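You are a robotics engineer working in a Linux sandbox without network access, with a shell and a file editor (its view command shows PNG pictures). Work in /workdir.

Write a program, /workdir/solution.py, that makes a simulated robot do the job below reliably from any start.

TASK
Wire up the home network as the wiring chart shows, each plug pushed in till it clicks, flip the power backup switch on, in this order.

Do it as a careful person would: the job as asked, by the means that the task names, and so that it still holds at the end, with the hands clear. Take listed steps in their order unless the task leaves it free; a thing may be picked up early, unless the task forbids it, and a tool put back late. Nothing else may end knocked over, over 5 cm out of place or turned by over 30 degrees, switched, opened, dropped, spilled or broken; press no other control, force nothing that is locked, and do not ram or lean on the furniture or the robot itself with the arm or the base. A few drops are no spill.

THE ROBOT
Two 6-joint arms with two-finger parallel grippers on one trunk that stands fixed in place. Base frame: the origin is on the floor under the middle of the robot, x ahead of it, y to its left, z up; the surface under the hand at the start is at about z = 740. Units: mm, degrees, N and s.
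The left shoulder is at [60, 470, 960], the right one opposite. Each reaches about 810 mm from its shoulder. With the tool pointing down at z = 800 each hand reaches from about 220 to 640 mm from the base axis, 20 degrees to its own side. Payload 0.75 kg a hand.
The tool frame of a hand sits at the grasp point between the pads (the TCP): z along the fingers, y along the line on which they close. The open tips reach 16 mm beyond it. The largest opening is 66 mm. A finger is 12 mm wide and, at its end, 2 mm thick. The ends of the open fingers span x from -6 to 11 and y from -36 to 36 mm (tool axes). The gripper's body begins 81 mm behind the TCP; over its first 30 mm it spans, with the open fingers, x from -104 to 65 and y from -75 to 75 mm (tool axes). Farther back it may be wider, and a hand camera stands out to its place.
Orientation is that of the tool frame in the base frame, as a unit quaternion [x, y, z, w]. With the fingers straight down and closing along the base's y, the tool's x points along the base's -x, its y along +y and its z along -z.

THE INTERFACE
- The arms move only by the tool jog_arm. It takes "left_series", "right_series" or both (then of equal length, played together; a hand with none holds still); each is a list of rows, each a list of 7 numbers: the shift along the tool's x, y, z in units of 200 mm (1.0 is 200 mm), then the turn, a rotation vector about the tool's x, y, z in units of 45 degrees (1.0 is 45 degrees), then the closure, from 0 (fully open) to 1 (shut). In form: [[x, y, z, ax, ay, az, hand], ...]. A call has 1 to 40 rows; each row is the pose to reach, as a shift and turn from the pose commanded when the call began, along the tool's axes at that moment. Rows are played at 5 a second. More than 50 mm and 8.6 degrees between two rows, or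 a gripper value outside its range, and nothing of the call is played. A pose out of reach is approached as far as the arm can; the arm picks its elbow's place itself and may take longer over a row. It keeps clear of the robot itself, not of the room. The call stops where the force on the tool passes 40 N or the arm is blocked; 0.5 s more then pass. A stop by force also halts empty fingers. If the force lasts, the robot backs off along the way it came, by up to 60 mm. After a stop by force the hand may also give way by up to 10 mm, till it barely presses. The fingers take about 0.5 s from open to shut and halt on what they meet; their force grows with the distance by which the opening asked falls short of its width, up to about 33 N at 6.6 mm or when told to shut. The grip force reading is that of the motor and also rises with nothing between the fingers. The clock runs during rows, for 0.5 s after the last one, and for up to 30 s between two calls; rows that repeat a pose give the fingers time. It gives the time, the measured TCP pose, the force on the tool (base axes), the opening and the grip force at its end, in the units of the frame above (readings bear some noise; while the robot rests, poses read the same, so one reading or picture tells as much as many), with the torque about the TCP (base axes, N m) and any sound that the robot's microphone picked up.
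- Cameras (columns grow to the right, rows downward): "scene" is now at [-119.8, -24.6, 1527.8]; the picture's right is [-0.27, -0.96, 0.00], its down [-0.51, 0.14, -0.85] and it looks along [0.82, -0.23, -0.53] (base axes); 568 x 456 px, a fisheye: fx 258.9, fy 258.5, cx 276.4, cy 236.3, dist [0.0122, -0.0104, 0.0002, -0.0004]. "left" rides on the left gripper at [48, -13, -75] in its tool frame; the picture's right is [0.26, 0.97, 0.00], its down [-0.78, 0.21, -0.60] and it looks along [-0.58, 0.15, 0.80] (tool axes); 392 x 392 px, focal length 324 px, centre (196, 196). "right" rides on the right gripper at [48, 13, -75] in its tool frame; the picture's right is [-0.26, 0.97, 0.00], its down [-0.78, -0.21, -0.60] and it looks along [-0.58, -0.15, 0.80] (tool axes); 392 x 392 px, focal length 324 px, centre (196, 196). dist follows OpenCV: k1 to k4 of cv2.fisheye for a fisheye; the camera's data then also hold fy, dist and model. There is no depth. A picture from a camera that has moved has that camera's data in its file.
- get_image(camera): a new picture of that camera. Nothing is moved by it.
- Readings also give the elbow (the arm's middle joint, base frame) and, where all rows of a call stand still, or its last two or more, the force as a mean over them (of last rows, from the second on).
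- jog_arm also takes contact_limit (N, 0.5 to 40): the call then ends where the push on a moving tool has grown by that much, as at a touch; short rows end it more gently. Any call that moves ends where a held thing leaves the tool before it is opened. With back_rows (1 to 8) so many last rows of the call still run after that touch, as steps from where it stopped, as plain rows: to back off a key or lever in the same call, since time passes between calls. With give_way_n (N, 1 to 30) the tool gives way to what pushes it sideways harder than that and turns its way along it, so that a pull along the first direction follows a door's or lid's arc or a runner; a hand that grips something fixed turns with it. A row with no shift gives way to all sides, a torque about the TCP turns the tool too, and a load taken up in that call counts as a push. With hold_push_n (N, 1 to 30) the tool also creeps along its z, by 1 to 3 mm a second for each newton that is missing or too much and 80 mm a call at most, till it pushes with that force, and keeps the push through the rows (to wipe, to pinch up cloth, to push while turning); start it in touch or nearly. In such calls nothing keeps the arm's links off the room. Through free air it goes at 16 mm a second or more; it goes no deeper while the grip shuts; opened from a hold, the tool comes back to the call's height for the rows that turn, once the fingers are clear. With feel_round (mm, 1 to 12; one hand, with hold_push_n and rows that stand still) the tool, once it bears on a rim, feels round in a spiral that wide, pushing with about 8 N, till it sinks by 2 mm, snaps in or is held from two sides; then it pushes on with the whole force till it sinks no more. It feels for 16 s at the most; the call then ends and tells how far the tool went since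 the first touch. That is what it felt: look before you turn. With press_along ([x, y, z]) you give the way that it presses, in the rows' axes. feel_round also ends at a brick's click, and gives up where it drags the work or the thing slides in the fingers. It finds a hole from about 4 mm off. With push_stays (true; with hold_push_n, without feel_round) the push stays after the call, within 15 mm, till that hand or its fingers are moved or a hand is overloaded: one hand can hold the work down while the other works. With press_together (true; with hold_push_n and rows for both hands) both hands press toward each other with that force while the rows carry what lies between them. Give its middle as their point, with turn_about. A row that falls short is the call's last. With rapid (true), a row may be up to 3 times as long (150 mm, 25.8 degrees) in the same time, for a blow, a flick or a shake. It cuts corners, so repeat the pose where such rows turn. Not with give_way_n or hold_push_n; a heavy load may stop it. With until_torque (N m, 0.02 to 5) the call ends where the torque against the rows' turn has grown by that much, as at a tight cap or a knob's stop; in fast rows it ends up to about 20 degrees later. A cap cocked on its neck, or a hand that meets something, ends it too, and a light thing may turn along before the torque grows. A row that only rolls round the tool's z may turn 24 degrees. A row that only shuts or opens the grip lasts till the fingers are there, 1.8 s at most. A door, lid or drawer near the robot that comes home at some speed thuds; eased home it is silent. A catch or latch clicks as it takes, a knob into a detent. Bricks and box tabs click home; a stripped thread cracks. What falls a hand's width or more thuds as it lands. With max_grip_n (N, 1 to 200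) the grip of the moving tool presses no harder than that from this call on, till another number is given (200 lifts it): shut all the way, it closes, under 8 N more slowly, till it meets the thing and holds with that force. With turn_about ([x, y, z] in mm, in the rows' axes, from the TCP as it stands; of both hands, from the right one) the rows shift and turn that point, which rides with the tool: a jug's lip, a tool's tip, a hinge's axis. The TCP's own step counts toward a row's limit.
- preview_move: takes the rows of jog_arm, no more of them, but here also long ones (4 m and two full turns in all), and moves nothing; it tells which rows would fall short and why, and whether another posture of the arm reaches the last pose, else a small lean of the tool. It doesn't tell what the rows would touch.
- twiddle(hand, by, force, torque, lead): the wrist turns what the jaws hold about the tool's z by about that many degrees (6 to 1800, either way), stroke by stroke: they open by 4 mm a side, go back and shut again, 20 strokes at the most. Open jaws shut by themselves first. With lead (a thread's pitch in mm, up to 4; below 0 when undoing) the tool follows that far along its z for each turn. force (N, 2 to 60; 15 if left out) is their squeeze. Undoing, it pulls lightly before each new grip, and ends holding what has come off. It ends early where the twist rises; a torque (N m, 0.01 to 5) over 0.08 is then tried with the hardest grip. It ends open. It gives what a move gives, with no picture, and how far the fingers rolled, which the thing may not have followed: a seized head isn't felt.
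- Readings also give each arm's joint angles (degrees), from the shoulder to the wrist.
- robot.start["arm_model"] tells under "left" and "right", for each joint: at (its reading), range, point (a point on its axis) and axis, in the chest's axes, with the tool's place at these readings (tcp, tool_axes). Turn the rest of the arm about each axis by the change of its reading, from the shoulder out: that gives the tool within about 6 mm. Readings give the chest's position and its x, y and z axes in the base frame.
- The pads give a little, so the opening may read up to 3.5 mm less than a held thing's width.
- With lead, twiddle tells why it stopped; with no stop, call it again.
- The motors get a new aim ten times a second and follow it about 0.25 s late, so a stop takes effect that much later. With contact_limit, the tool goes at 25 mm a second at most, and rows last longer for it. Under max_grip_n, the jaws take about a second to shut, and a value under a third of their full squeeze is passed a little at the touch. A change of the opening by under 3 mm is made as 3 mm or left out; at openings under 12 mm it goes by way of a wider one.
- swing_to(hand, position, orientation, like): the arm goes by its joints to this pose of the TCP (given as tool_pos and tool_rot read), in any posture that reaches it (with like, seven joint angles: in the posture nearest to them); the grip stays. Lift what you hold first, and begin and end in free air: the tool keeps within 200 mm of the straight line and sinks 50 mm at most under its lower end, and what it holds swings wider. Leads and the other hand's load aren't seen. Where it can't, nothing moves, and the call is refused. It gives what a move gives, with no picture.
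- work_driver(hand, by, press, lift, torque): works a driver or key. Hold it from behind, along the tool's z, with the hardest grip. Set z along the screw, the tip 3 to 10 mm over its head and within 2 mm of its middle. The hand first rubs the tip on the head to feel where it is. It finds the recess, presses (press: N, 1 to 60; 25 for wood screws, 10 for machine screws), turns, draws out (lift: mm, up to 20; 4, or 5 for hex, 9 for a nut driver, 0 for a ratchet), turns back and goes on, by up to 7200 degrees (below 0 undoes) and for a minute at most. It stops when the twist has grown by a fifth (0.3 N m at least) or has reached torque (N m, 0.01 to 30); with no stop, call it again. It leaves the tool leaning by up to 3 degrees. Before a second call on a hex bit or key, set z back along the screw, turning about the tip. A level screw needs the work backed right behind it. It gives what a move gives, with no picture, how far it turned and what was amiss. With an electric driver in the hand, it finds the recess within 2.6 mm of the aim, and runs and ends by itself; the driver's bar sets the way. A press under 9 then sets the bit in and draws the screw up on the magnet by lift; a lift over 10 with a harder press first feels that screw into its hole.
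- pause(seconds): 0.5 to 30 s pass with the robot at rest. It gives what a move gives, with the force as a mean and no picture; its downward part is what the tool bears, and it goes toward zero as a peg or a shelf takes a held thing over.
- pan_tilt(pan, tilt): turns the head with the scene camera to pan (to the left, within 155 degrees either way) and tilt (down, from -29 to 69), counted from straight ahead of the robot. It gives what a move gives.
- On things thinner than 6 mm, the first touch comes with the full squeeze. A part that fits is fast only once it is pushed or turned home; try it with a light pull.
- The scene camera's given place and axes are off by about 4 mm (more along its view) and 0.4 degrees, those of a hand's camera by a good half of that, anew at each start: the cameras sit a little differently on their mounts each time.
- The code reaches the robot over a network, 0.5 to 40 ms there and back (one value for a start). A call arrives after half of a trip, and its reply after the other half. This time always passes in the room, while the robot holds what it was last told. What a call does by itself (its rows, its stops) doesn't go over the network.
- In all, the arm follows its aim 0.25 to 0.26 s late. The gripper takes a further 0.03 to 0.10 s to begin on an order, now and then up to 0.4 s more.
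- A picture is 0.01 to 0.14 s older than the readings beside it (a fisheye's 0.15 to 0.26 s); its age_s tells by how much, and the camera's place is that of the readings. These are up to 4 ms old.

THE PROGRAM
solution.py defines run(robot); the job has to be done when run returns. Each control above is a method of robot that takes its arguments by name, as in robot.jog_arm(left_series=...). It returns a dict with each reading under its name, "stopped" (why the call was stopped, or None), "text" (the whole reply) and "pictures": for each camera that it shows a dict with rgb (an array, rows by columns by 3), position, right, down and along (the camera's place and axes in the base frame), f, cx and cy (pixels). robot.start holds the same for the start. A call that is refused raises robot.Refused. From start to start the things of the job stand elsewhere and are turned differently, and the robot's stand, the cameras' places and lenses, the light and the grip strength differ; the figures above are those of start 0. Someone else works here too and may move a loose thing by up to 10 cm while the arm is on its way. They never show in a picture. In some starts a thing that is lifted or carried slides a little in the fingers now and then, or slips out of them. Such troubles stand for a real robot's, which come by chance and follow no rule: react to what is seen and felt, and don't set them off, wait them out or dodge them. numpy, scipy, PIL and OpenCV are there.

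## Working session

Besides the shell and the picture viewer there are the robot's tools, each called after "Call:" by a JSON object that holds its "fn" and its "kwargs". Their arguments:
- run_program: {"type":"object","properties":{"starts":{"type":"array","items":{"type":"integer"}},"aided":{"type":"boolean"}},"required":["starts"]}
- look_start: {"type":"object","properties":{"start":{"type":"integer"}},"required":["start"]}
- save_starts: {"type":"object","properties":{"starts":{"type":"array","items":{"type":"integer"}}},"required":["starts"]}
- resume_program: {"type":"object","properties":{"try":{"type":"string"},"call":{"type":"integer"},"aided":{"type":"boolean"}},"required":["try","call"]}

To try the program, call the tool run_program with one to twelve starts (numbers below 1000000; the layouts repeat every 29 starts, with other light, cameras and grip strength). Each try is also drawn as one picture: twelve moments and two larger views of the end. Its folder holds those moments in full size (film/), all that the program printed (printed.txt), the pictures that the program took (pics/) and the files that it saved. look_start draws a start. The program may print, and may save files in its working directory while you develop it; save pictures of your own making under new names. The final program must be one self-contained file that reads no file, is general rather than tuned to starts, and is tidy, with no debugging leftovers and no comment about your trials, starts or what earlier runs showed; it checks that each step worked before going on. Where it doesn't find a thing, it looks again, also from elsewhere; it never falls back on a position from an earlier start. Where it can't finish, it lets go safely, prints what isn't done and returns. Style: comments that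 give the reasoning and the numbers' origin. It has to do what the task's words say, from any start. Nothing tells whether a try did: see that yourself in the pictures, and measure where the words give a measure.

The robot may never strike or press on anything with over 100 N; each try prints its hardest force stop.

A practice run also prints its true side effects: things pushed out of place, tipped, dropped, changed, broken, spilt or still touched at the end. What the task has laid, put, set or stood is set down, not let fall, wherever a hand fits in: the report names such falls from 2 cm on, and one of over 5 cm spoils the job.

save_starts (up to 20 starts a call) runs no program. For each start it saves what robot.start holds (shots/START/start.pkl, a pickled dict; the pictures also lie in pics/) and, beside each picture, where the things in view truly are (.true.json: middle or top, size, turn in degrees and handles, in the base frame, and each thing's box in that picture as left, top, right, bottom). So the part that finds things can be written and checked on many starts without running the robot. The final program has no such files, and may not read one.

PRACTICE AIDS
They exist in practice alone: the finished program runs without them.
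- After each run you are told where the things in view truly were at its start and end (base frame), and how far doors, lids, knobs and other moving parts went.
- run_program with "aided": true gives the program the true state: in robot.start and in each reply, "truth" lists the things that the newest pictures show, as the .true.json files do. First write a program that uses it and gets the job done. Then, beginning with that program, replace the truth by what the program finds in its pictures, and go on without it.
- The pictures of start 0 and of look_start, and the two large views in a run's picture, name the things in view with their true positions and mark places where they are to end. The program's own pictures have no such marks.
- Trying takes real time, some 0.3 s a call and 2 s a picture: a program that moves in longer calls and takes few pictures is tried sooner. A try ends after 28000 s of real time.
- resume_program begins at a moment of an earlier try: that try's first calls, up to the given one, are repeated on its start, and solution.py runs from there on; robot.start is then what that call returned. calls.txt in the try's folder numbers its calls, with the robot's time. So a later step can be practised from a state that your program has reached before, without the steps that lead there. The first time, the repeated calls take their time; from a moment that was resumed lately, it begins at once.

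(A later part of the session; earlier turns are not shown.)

Call:
{"fn": "run_program", "kwargs": {"starts": [0,2,3,4,5,6,7,10,12,13,15,1], "aided": true}}

```text
start 0: the program ran to its end; ended at 1477 s after 1034 calls; force stops 0; side effects: none; picture: runs/036_start0/film.png
truly, at the start (base frame, mm): yellow network lead middle [392.0, 312.0, 743.0]; yellow network plug middle [526.0, 315.0, 746.0], turned -99.0 degrees; yellow network plug middle [515.0, 254.0, 746.0], turned -102.0 degrees; orange power lead middle [365.0, 107.0, 743.0]; orange power plug middle [456.0, 146.0, 746.0], turned -84.0 degrees; orange power plug middle [462.0, 85.0, 746.0], turned -84.0 degrees; black power lead middle [297.0, 338.0, 745.0]; black power plug middle [392.0, 361.0, 746.0], turned -91.0 degrees; black power plug middle [387.0, 338.0, 750.0], turned -71.0 degrees; blue network lead middle [290.0, -149.0, 743.0]; blue network plug middle [398.0, -131.0, 746.0], turned -97.0 degrees; blue network plug middle [391.0, -192.0, 746.0], turned -97.0 degrees; purple usb lead middle [396.0, -240.0, 743.0]; purple usb plug middle [505.0, -246.0, 745.0], turned -111.0 degrees; green audio lead middle [390.0, -56.0, 743.0]; green audio plug middle [507.0, -28.0, 745.0], turned -91.0 degrees
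truly, at the end (base frame, mm): yellow network lead middle [427.0, 248.0, 759.0]; orange power lead middle [442.0, 306.0, 765.0]; orange power plug middle [534.0, 270.0, 780.0], turned -90.0 degrees; black power lead middle [442.0, 185.0, 764.0]; blue network lead middle [433.0, 9.0, 761.0]; purple usb lead middle [434.0, -153.0, 762.0]; green audio lead middle [478.0, -206.0, 772.0]; power backup switch middle [606.0, 245.0, 811.0], turned to 11.0 degrees (shut -11.0, open 11.0); memory module middle [400.0, -615.0, 769.0], turned -90.0 degrees; memory module middle [444.0, -615.0, 769.0], turned -90.0 degrees; network card middle [484.0, -612.0, 778.0], turned -90.0 degrees; blue tape gun middle [412.0, 614.0, 769.0], turned 10.0 degrees; graphics card middle [540.0, -614.0, 782.0], turned -90.0 degrees; slotted foam holder middle [518.0, -615.0, 754.0], turned -90.0 degrees; disk drive middle [588.0, -615.0, 786.0], turned -90.0 degrees; disk drive middle [634.0, -615.0, 786.0], turned -90.0 degrees
truly, parts that move: power backup switch turns from -11 (shut) to 11 (open) degrees: -11 at the start, -11 to 11 on the way, 11 at the end
All leads are plugged in and the switch is on.

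start 2: the program ran to its end; ended at 1540 s after 1090 calls; force stops 0; side effects: none; picture: runs/036_start2/film.png
truly, at the start (base frame, mm): yellow network lead middle [334.0, 132.0, 743.0]; yellow network plug middle [469.0, 127.0, 746.0], turned -106.0 degrees; yellow network plug middle [452.0, 67.0, 746.0], turned -106.0 degrees; orange power lead middle [413.0, 3.0, 743.0]; orange power plug middle [511.0, 14.0, 746.0], turned -102.0 degrees; orange power plug middle [499.0, -47.0, 746.0], turned -102.0 degrees; black power lead middle [419.0, 359.0, 743.0]; black power plug middle [517.0, 369.0, 746.0], turned -103.0 degrees; black power plug middle [504.0, 309.0, 746.0], turned -103.0 degrees; blue network lead middle [324.0, -277.0, 743.0]; blue network plug middle [430.0, -245.0, 746.0], turned -90.0 degrees; blue network plug middle [430.0, -307.0, 746.0], turned -90.0 degrees; purple usb lead middle [404.0, -394.0, 743.0]; purple usb plug middle [495.0, -335.0, 745.0], turned -74.0 degrees; purple usb plug middle [513.0, -395.0, 745.0], turned -74.0 degrees; green audio lead middle [387.0, -126.0, 743.0]
truly, at the end (base frame, mm): yellow network lead middle [427.0, 148.0, 758.0]; orange power lead middle [442.0, 206.0, 766.0]; orange power plug middle [534.0, 170.0, 780.0], turned -90.0 degrees; black power lead middle [441.0, 89.0, 768.0]; blue network lead middle [433.0, -91.0, 761.0]; purple usb lead middle [434.0, -252.0, 762.0]; green audio lead middle [428.0, -321.0, 761.0]; green audio plug middle [536.0, -407.0, 780.0], turned -90.0 degrees; power backup switch middle [606.0, 145.0, 811.0], turned to 11.0 degrees (shut -11.0, open 11.0); blue tape gun middle [412.0, 514.0, 769.0], turned 10.0 degrees; memory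 module middle [400.0, -715.0, 769.0], turned -90.0 degrees; memory module middle [444.0, -715.0, 769.0], turned -90.0 degrees; network card middle [484.0, -712.0, 778.0], turned -90.0 degrees; graphics card middle [540.0, -714.0, 782.0], turned -90.0 degrees; brown carton back bottom flap middle [289.0, 765.0, 751.0], turned to 0.0 degrees (shut 90.0, open 0.0); brown carton back wall middle [378.0, 765.0, 751.0], turned to 178.0 degrees (shut 90.0, open 0.0)
truly, parts that move: power backup switch turns from -11 (shut) to 11 (open) degrees: -11 at the start, -11 to 11 on the way, 11 at the end; brown carton back bottom flap turns from 90 (shut) to 0 (open) degrees: 0 at the start, 0 to 0 on the way, 0 at the end; brown carton back wall turns from 90 (shut) to 0 (open) degrees: 178 at the start, 178 to 178 on the way, 178 at the end; brown carton back top flap turns from 90 (shut) to 0 (open) degrees: 0 at the start, 0 to 0 on the way, 0 at the end
All leads are plugged in and the switch is on.

start 3: the program ran to its end; ended at 1940 s after 1276 calls; force stops 0; side effects: none; picture: runs/036_start3/film.png
truly, at the start (base frame, mm): yellow network lead middle [316.0, 170.0, 743.0]; yellow network plug middle [448.0, 197.0, 746.0], turned -92.0 degrees; yellow network plug middle [447.0, 135.0, 746.0], turned -92.0 degrees; orange power lead middle [416.0, -25.0, 743.0]; orange power plug middle [477.0, 52.0, 746.0], turned -56.0 degrees; orange power plug middle [511.0, 1.0, 746.0], turned -56.0 degrees; black power lead middle [385.0, 285.0, 743.0]; black power plug middle [480.0, 313.0, 746.0], turned -92.0 degrees; black power plug middle [478.0, 251.0, 746.0], turned -92.0 degrees; blue network lead middle [413.0, -236.0, 744.0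]; blue network plug middle [510.0, -222.0, 746.0], turned -111.0 degrees; blue network plug middle [520.0, -291.0, 746.0], turned -103.0 degrees; purple usb lead middle [265.0, -336.0, 743.0]; purple usb plug middle [367.0, -300.0, 745.0], turned -87.0 degrees; purple usb plug middle [370.0, -362.0, 745.0], turned -87.0 degrees; green audio lead middle [385.0, -176.0, 744.0]
truly, at the end (base frame, mm): yellow network lead middle [426.0, 205.0, 762.0]; orange power lead middle [442.0, 252.0, 767.0]; orange power plug middle [534.0, 220.0, 779.0], turned 90.0 degrees; black power lead middle [441.0, 135.0, 765.0]; blue network lead middle [440.0, -69.0, 764.0]; purple usb lead middle [438.0, -182.0, 765.0]; green audio lead middle [428.0, -270.0, 760.0]; power backup switch middle [606.0, 195.0, 811.0], turned to 10.9 degrees (shut -11.0, open 11.0); blue tape gun middle [412.0, 564.0, 769.0], turned 10.0 degrees; memory module middle [400.0, -665.0, 769.0], turned -90.0 degrees; memory module middle [444.0, -665.0, 769.0], turned -90.0 degrees; network card middle [484.0, -662.0, 778.0], turned -90.0 degrees; graphics card middle [540.0, -664.0, 782.0], turned -90.0 degrees; slotted foam holder middle [518.0, -665.0, 754.0], turned -90.0 degrees; disk drive middle [588.0, -665.0, 786.0], turned -90.0 degrees; disk drive middle [634.0, -665.0, 786.0], turned -90.0 degrees
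truly, parts that move: power backup switch turns from -11 (shut) to 11 (open) degrees: -11 at the start, -11 to 10.9 on the way, 10.9 at the end
green lead: the fingers closed to 0.0 mm on the cable
green lead: the fingers closed to 0.0 mm on the cable
All leads are plugged in and the switch is on.

start 4: the program ran to its end; ended at 1582 s after 1124 calls; force stops 0; side effects: none; picture: runs/036_start4/film.png
truly, at the start (base frame, mm): yellow network lead middle [364.0, 279.0, 743.0]; yellow network plug middle [499.0, 272.0, 746.0], turned -107.0 degrees; yellow network plug middle [481.0, 212.0, 746.0], turned -107.0 degrees; orange power lead middle [345.0, 115.0, 743.0]; orange power plug middle [443.0, 132.0, 746.0], turned -98.0 degrees; orange power plug middle [434.0, 70.0, 746.0], turned -98.0 degrees; black power lead middle [339.0, 360.0, 743.0]; black power plug middle [438.0, 369.0, 746.0], turned -103.0 degrees; black power plug middle [424.0, 309.0, 746.0], turned -103.0 degrees; blue network lead middle [276.0, -151.0, 743.0]; blue network plug middle [385.0, -137.0, 746.0], turned -99.0 degrees; blue network plug middle [375.0, -199.0, 746.0], turned -99.0 degrees; purple usb lead middle [324.0, -280.0, 743.0]; purple usb plug middle [427.0, -246.0, 745.0], turned -88.0 degrees; purple usb plug middle [429.0, -308.0, 745.0], turned -88.0 degrees; green audio lead middle [328.0, -17.0, 743.0]
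truly, at the end (base frame, mm): yellow network lead middle [426.0, 253.0, 759.0]; orange power lead middle [441.0, 305.0, 766.0]; orange power plug middle [534.0, 270.0, 780.0], turned -90.0 degrees; black power lead middle [441.0, 185.0, 766.0]; blue network lead middle [433.0, 9.0, 761.0]; purple usb lead middle [434.0, -153.0, 762.0]; green audio lead middle [430.0, -212.0, 768.0]; power backup switch middle [606.0, 245.0, 811.0], turned to 11.0 degrees (shut -11.0, open 11.0); memory module middle [400.0, -615.0, 769.0], turned -90.0 degrees; memory module middle [444.0, -615.0, 769.0], turned -90.0 degrees; blue tape gun middle [412.0, 614.0, 769.0], turned 10.0 degrees; network card middle [484.0, -612.0, 778.0], turned -90.0 degrees; graphics card middle [540.0, -614.0, 782.0], turned -90.0 degrees; slotted foam holder middle [518.0, -615.0, 754.0], turned -90.0 degrees; disk drive middle [588.0, -615.0, 786.0], turned -90.0 degrees
truly, parts that move: power backup switch turns from -11 (shut) to 11 (open) degrees: -11 at the start, -11 to 11 on the way, 11 at the end
All leads are plugged in and the switch is on.

start 5: the program ran to its end; ended at 1489 s after 1043 calls; force stops 0; side effects: none; picture: runs/036_start5/film.png
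truly, at the start (base frame, mm): yellow network lead middle [353.0, 287.0, 743.0]; yellow network plug middle [478.0, 337.0, 746.0], turned -81.0 degrees; yellow network plug middle [487.0, 276.0, 746.0], turned -82.0 degrees; orange power lead middle [368.0, 43.0, 743.0]; orange power plug middle [450.0, 99.0, 746.0], turned -74.0 degrees; orange power plug middle [467.0, 39.0, 746.0], turned -74.0 degrees; black power lead middle [285.0, 312.0, 744.0]; black power plug middle [369.0, 364.0, 746.0], turned -76.0 degrees; black power plug middle [384.0, 303.0, 746.0], turned -77.0 degrees; blue network lead middle [303.0, -78.0, 743.0]; blue network plug middle [406.0, -118.0, 746.0], turned -127.0 degrees; blue network plug middle [368.0, -167.0, 746.0], turned -127.0 degrees; purple usb lead middle [394.0, -274.0, 743.0]; purple usb plug middle [502.0, -282.0, 745.0], turned -110.0 degrees; green audio lead middle [389.0, -77.0, 748.0]; green audio plug middle [499.0, -29.0, 745.0], turned -82.0 degrees
truly, at the end (base frame, mm): yellow network lead middle [427.0, 249.0, 759.0]; orange power lead middle [441.0, 306.0, 765.0]; orange power plug middle [533.0, 270.0, 779.0], turned -90.0 degrees; black power lead middle [441.0, 186.0, 765.0]; blue network lead middle [433.0, 9.0, 761.0]; purple usb lead middle [434.0, -152.0, 762.0]; green audio lead middle [427.0, -221.0, 763.0]; power backup switch middle [606.0, 245.0, 811.0], turned to 11.0 degrees (shut -11.0, open 11.0); memory module middle [400.0, -615.0, 769.0], turned -90.0 degrees; memory module middle [444.0, -615.0, 769.0], turned -90.0 degrees; blue tape gun middle [412.0, 614.0, 769.0], turned 10.0 degrees; network card middle [484.0, -612.0, 778.0], turned -90.0 degrees; graphics card middle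 [540.0, -614.0, 782.0], turned -90.0 degrees; slotted foam holder middle [518.0, -615.0, 754.0], turned -90.0 degrees; disk drive middle [588.0, -615.0, 786.0], turned -90.0 degrees
truly, parts that move: power backup switch turns from -11 (shut) to 11 (open) degrees: -11 at the start, -11 to 11 on the way, 11 at the end
black plug: the fingers closed to 0.0 mm on the plug
All leads are plugged in and the switch is on.

start 6: the program ran to its end; ended at 1454 s after 1017 calls; force stops 0; side effects: none; picture: runs/036_start6/film.png
truly, at the start (base frame, mm): yellow network lead middle [324.0, 202.0, 743.0]; yellow network plug middle [441.0, 268.0, 746.0], turned -74.0 degrees; yellow network plug middle [458.0, 208.0, 746.0], turned -74.0 degrees; orange power lead middle [431.0, 59.0, 743.0]; orange power plug middle [495.0, 134.0, 746.0], turned -58.0 degrees; orange power plug middle [528.0, 81.0, 746.0], turned -58.0 degrees; black power lead middle [405.0, 384.0, 743.0]; black power plug middle [503.0, 402.0, 746.0], turned -61.0 degrees; blue network lead middle [282.0, -44.0, 743.0]; blue network plug middle [392.0, -25.0, 746.0], turned -97.0 degrees; blue network plug middle [382.0, -90.0, 749.0], turned -98.0 degrees; purple usb lead middle [306.0, -293.0, 743.0]; purple usb plug middle [413.0, -276.0, 745.0], turned -98.0 degrees; purple usb plug middle [405.0, -338.0, 745.0], turned -98.0 degrees; green audio lead middle [393.0, -136.0, 743.0]; green audio plug middle [485.0, -58.0, 745.0], turned -64.0 degrees
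truly, at the end (base frame, mm): yellow network lead middle [427.0, 249.0, 759.0]; orange power lead middle [442.0, 306.0, 766.0]; orange power plug middle [534.0, 270.0, 780.0], turned -90.0 degrees; black power lead middle [441.0, 185.0, 765.0]; blue network lead middle [433.0, 9.0, 761.0]; purple usb lead middle [434.0, -152.0, 761.0]; green audio lead middle [427.0, -220.0, 761.0]; power backup switch middle [606.0, 245.0, 811.0], turned to 10.9 degrees (shut -11.0, open 11.0); memory module middle [400.0, -615.0, 769.0], turned -90.0 degrees; memory module middle [444.0, -615.0, 769.0], turned -90.0 degrees; blue tape gun middle [412.0, 614.0, 769.0], turned 10.0 degrees; network card middle [484.0, -612.0, 778.0], turned -90.0 degrees; graphics card middle [540.0, -614.0, 782.0], turned -90.0 degrees; slotted foam holder middle [518.0, -615.0, 754.0], turned -90.0 degrees; disk drive middle [588.0, -615.0, 786.0], turned -90.0 degrees; disk drive middle [634.0, -615.0, 786.0], turned -90.0 degrees
truly, parts that move: power backup switch turns from -11 (shut) to 11 (open) degrees: -11 at the start, -11 to 10.9 on the way, 10.9 at the end
All leads are plugged in and the switch is on.

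start 7: the program ran to its end; ended at 1625 s after 1121 calls; force stops 0; side effects: none; picture: runs/036_start7/film.png
truly, at the start (base frame, mm): yellow network lead middle [376.0, 317.0, 743.0]; yellow network plug middle [503.0, 276.0, 746.0], turned -120.0 degrees; yellow network plug middle [472.0, 222.0, 746.0], turned -119.0 degrees; orange power lead middle [323.0, 87.0, 745.0]; orange power plug middle [413.0, 126.0, 746.0], turned -86.0 degrees; orange power plug middle [419.0, 63.0, 746.0], turned -85.0 degrees; black power lead middle [300.0, 279.0, 744.0]; black power plug middle [383.0, 333.0, 746.0], turned -82.0 degrees; black power plug middle [402.0, 241.0, 746.0], turned -95.0 degrees; blue network lead middle [413.0, -137.0, 743.0]; blue network plug middle [520.0, -111.0, 746.0], turned -93.0 degrees; blue network plug middle [517.0, -173.0, 746.0], turned -92.0 degrees; purple usb lead middle [256.0, -278.0, 743.0]; purple usb plug middle [361.0, -251.0, 745.0], turned -92.0 degrees; purple usb plug middle [358.0, -313.0, 745.0], turned -92.0 degrees; green audio lead middle [362.0, 32.0, 743.0]
truly, at the end (base frame, mm): yellow network lead middle [427.0, 247.0, 759.0]; orange power lead middle [441.0, 306.0, 766.0]; orange power plug middle [534.0, 270.0, 780.0], turned -90.0 degrees; black power lead middle [441.0, 185.0, 765.0]; blue network lead middle [433.0, 9.0, 761.0]; purple usb lead middle [434.0, -153.0, 762.0]; green audio lead middle [433.0, -212.0, 772.0]; power backup switch middle [606.0, 245.0, 811.0], turned to 11.0 degrees (shut -11.0, open 11.0); memory module middle [400.0, -615.0, 769.0], turned -90.0 degrees; memory module middle [444.0, -615.0, 769.0], turned -90.0 degrees; blue tape gun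 middle [412.0, 614.0, 769.0], turned 10.0 degrees; network card middle [484.0, -612.0, 778.0], turned -90.0 degrees; graphics card middle [540.0, -614.0, 782.0], turned -90.0 degrees; slotted foam holder middle [518.0, -615.0, 754.0], turned -90.0 degrees; disk drive middle [588.0, -615.0, 786.0], turned -90.0 degrees; disk drive middle [634.0, -615.0, 786.0], turned -90.0 degrees
truly, parts that move: power backup switch turns from -11 (shut) to 11 (open) degrees: -11 at the start, -11 to 11 on the way, 11 at the end
All leads are plugged in and the switch is on.

start 10: the program ran to its end; ended at 1671 s after 1146 calls; force stops 1, the hardest at 40 N; side effects: none; picture: runs/036_start10/film.png
truly, at the start (base frame, mm): yellow network lead middle [391.0, 148.0, 743.0]; yellow network plug middle [526.0, 162.0, 746.0], turned -98.0 degrees; yellow network plug middle [516.0, 100.0, 746.0], turned -96.0 degrees; orange power lead middle [333.0, 93.0, 745.0]; orange power plug middle [407.0, 163.0, 746.0], turned -65.0 degrees; orange power plug middle [434.0, 89.0, 746.0], turned -72.0 degrees; black power lead middle [395.0, 416.0, 743.0]; black power plug middle [476.0, 358.0, 746.0], turned -107.0 degrees; blue network lead middle [349.0, -155.0, 743.0]; blue network plug middle [459.0, -162.0, 746.0], turned -110.0 degrees; blue network plug middle [438.0, -219.0, 746.0], turned -109.0 degrees; purple usb lead middle [418.0, -266.0, 743.0]; purple usb plug middle [523.0, -240.0, 745.0], turned -92.0 degrees; green audio lead middle [390.0, -16.0, 743.0]; green audio plug middle [511.0, -19.0, 745.0], turned -106.0 degrees; green audio plug middle [494.0, -78.0, 745.0], turned -106.0 degrees
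truly, at the end (base frame, mm): yellow network lead middle [427.0, 248.0, 759.0]; orange power lead middle [441.0, 306.0, 765.0]; orange power plug middle [534.0, 270.0, 780.0], turned -90.0 degrees; black power lead middle [440.0, 185.0, 769.0]; blue network lead middle [433.0, 9.0, 761.0]; purple usb lead middle [434.0, -152.0, 761.0]; green audio lead middle [430.0, -213.0, 769.0]; power backup switch middle [606.0, 245.0, 811.0], turned to 11.0 degrees (shut -11.0, open 11.0); memory module middle [400.0, -615.0, 769.0], turned -90.0 degrees; blue tape gun middle [412.0, 614.0, 769.0], turned 10.0 degrees; memory module middle [444.0, -615.0, 769.0], turned -90.0 degrees; network card middle [484.0, -612.0, 778.0], turned -90.0 degrees; graphics card middle [540.0, -614.0, 782.0], turned -90.0 degrees; slotted foam holder middle [518.0, -615.0, 754.0], turned -90.0 degrees; disk drive middle [588.0, -615.0, 786.0], turned -90.0 degrees
truly, parts that move: power backup switch turns from -11 (shut) to 11 (open) degrees: -11 at the start, -11 to 11 on the way, 11 at the end
All leads are plugged in and the switch is on.

start 12: the program ran to its end; ended at 1578 s after 1070 calls; force stops 0; side effects: none; picture: runs/036_start12/film.png
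truly, at the start (base frame, mm): yellow network lead middle [387.0, 196.0, 743.0]; yellow network plug middle [517.0, 229.0, 746.0], turned -88.0 degrees; orange power lead middle [327.0, 141.0, 745.0]; orange power plug middle [403.0, 204.0, 746.0], turned -68.0 degrees; orange power plug middle [427.0, 141.0, 746.0], turned -73.0 degrees; black power lead middle [376.0, 424.0, 743.0]; black power plug middle [473.0, 446.0, 746.0], turned -95.0 degrees; black power plug middle [467.0, 385.0, 746.0], turned -95.0 degrees; blue network lead middle [293.0, -59.0, 743.0]; blue network plug middle [403.0, -68.0, 746.0], turned -111.0 degrees; blue network plug middle [381.0, -126.0, 746.0], turned -111.0 degrees; purple usb lead middle [372.0, -267.0, 743.0]; purple usb plug middle [458.0, -202.0, 745.0], turned -69.0 degrees; purple usb plug middle [480.0, -260.0, 745.0], turned -69.0 degrees; green audio lead middle [349.0, 26.0, 743.0]; green audio plug middle [460.0, 74.0, 745.0], turned -81.0 degrees
truly, at the end (base frame, mm): yellow network lead middle [430.0, 292.0, 757.0]; orange power lead middle [451.0, 377.0, 773.0]; orange power plug middle [534.0, 320.0, 780.0], turned 90.0 degrees; black power lead middle [440.0, 235.0, 775.0]; blue network lead middle [433.0, 58.0, 761.0]; purple usb lead middle [434.0, -100.0, 761.0]; green audio lead middle [429.0, -170.0, 776.0]; power backup switch middle [606.0, 295.0, 811.0], turned to 11.0 degrees (shut -11.0, open 11.0); memory module middle [400.0, -565.0, 769.0], turned -90.0 degrees; memory module middle [444.0, -565.0, 769.0], turned -90.0 degrees; network card middle [484.0, -562.0, 778.0], turned -90.0 degrees; graphics card middle [540.0, -564.0, 782.0], turned -90.0 degrees; slotted foam holder middle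 [518.0, -565.0, 754.0], turned -90.0 degrees; blue tape gun middle [412.0, 664.0, 769.0], turned 10.0 degrees; disk drive middle [588.0, -565.0, 786.0], turned -90.0 degrees; disk drive middle [634.0, -565.0, 786.0], turned -90.0 degrees
truly, parts that move: power backup switch turns from -11 (shut) to 11 (open) degrees: -11 at the start, -11 to 11 on the way, 11 at the end
All leads are plugged in and the switch is on.

start 13: the program ran to its end; ended at 1586 s after 1119 calls; force stops 0; side effects: none; picture: runs/036_start13/film.png
truly, at the start (base frame, mm): yellow network lead middle [316.0, 243.0, 744.0]; yellow network plug middle [439.0, 300.0, 746.0], turned -80.0 degrees; yellow network plug middle [449.0, 238.0, 746.0], turned -78.0 degrees; orange power lead middle [337.0, 165.0, 744.0]; orange power plug middle [433.0, 148.0, 746.0], turned -115.0 degrees; orange power plug middle [410.0, 103.0, 746.0], turned -111.0 degrees; black power lead middle [358.0, 418.0, 743.0]; black power plug middle [457.0, 414.0, 746.0], turned -111.0 degrees; black power plug middle [435.0, 356.0, 746.0], turned -111.0 degrees; blue network lead middle [370.0, -135.0, 743.0]; blue network plug middle [478.0, -109.0, 746.0], turned -93.0 degrees; blue network plug middle [474.0, -171.0, 746.0], turned -93.0 degrees; purple usb lead middle [341.0, -252.0, 743.0]; purple usb plug middle [450.0, -252.0, 745.0], turned -107.0 degrees; purple usb plug middle [432.0, -312.0, 745.0], turned -107.0 degrees; green audio lead middle [278.0, -8.0, 743.0]
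truly, at the end (base frame, mm): yellow network lead middle [426.0, 248.0, 759.0]; orange power lead middle [444.0, 298.0, 765.0]; orange power plug middle [534.0, 270.0, 780.0], turned -90.0 degrees; black power lead middle [441.0, 186.0, 764.0]; blue network lead middle [433.0, 9.0, 761.0]; purple usb lead middle [434.0, -153.0, 762.0]; green audio lead middle [427.0, -220.0, 761.0]; power backup switch middle [606.0, 245.0, 811.0], turned to 11.0 degrees (shut -11.0, open 11.0); memory module middle [400.0, -615.0, 769.0], turned -90.0 degrees; memory module middle [444.0, -615.0, 769.0], turned -90.0 degrees; network card middle [484.0, -612.0, 778.0], turned -90.0 degrees; blue tape gun middle [412.0, 614.0, 769.0], turned 10.0 degrees; graphics card middle [540.0, -614.0, 782.0], turned -90.0 degrees; slotted foam holder middle [518.0, -615.0, 754.0], turned -90.0 degrees; disk drive middle [588.0, -615.0, 786.0], turned -90.0 degrees; disk drive middle [634.0, -615.0, 786.0], turned -90.0 degrees
truly, parts that move: power backup switch turns from -11 (shut) to 11 (open) degrees: -11 at the start, -11 to 11 on the way, 11 at the end
All leads are plugged in and the switch is on.

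start 15: the program ran to its end; ended at 1588 s after 1083 calls; force stops 0; side effects: none; picture: runs/036_start15/film.png
truly, at the start (base frame, mm): yellow network lead middle [319.0, 229.0, 743.0]; yellow network plug middle [453.0, 240.0, 746.0], turned -98.0 degrees; yellow network plug middle [444.0, 179.0, 746.0], turned -98.0 degrees; orange power lead middle [340.0, 124.0, 745.0]; orange power plug middle [438.0, 110.0, 746.0], turned -115.0 degrees; orange power plug middle [411.0, 54.0, 746.0], turned -116.0 degrees; black power lead middle [367.0, 329.0, 743.0]; black power plug middle [456.0, 372.0, 746.0], turned -83.0 degrees; black power plug middle [464.0, 310.0, 746.0], turned -83.0 degrees; blue network lead middle [305.0, -191.0, 744.0]; blue network plug middle [384.0, -108.0, 746.0], turned -56.0 degrees; blue network plug middle [405.0, -163.0, 746.0], turned -54.0 degrees; purple usb lead middle [325.0, -264.0, 743.0]; purple usb plug middle [427.0, -229.0, 745.0], turned -88.0 degrees; purple usb plug middle [431.0, -288.0, 745.0], turned -86.0 degrees; green audio lead middle [391.0, 74.0, 743.0]
truly, at the end (base frame, mm): yellow network lead middle [427.0, 249.0, 758.0]; orange power lead middle [442.0, 305.0, 765.0]; orange power plug middle [534.0, 270.0, 780.0], turned -90.0 degrees; black power lead middle [441.0, 185.0, 765.0]; blue network lead middle [433.0, 9.0, 761.0]; purple usb lead middle [434.0, -153.0, 761.0]; green audio lead middle [428.0, -222.0, 760.0]; power backup switch middle [606.0, 245.0, 811.0], turned to 11.0 degrees (shut -11.0, open 11.0); memory module middle [400.0, -615.0, 769.0], turned -90.0 degrees; memory module middle [444.0, -615.0, 769.0], turned -90.0 degrees; blue tape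 gun middle [412.0, 614.0, 769.0], turned 10.0 degrees; network card middle [484.0, -612.0, 778.0], turned -90.0 degrees; graphics card middle [540.0, -614.0, 782.0], turned -90.0 degrees; slotted foam holder middle [518.0, -615.0, 754.0], turned -90.0 degrees; disk drive middle [588.0, -615.0, 786.0], turned -90.0 degrees; disk drive middle [634.0, -615.0, 786.0], turned -90.0 degrees
truly, parts that move: power backup switch turns from -11 (shut) to 11 (open) degrees: -11 at the start, -11 to 11 on the way, 11 at the end
All leads are plugged in and the switch is on.

start 1: the program ran to its end; ended at 1489 s after 1038 calls; force stops 0; side effects: none; picture: runs/036_start1/film.png
truly, at the start (base frame, mm): yellow network lead middle [300.0, 190.0, 743.0]; yellow network plug middle [422.0, 249.0, 746.0], turned -78.0 degrees; yellow network plug middle [435.0, 188.0, 746.0], turned -78.0 degrees; orange power lead middle [364.0, 115.0, 743.0]; orange power plug middle [456.0, 150.0, 746.0], turned -87.0 degrees; orange power plug middle [459.0, 88.0, 746.0], turned -87.0 degrees; black power lead middle [386.0, 343.0, 743.0]; black power plug middle [469.0, 396.0, 746.0], turned -76.0 degrees; black power plug middle [484.0, 336.0, 746.0], turned -76.0 degrees; blue network lead middle [330.0, -161.0, 743.0]; blue network plug middle [441.0, -163.0, 746.0], turned -107.0 degrees; blue network plug middle [422.0, -222.0, 746.0], turned -107.0 degrees; purple usb lead middle [392.0, -340.0, 743.0]; purple usb plug middle [475.0, -270.0, 745.0], turned -66.0 degrees; purple usb plug middle [500.0, -327.0, 745.0], turned -66.0 degrees; green audio lead middle [304.0, -13.0, 743.0]
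truly, at the end (base frame, mm): yellow network lead middle [427.0, 247.0, 758.0]; orange power lead middle [442.0, 306.0, 766.0]; orange power plug middle [534.0, 270.0, 780.0], turned -90.0 degrees; black power lead middle [441.0, 186.0, 764.0]; blue network lead middle [433.0, 9.0, 761.0]; purple usb lead middle [434.0, -152.0, 761.0]; green audio lead middle [427.0, -220.0, 761.0]; power backup switch middle [606.0, 245.0, 811.0], turned to 11.0 degrees (shut -11.0, open 11.0); memory module middle [400.0, -615.0, 769.0], turned -90.0 degrees; memory module middle [444.0, -615.0, 769.0], turned -90.0 degrees; blue tape gun middle [412.0, 614.0, 769.0], turned 10.0 degrees; network card middle [484.0, -612.0, 778.0], turned -90.0 degrees; graphics card middle [540.0, -614.0, 782.0], turned -90.0 degrees; slotted foam holder middle [518.0, -615.0, 754.0], turned -90.0 degrees; disk drive middle [588.0, -615.0, 786.0], turned -90.0 degrees; disk drive middle [634.0, -615.0, 786.0], turned -90.0 degrees
truly, parts that move: power backup switch turns from -11 (shut) to 11 (open) degrees: -11 at the start, -11 to 11 on the way, 11 at the end
All leads are plugged in and the switch is on.
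```

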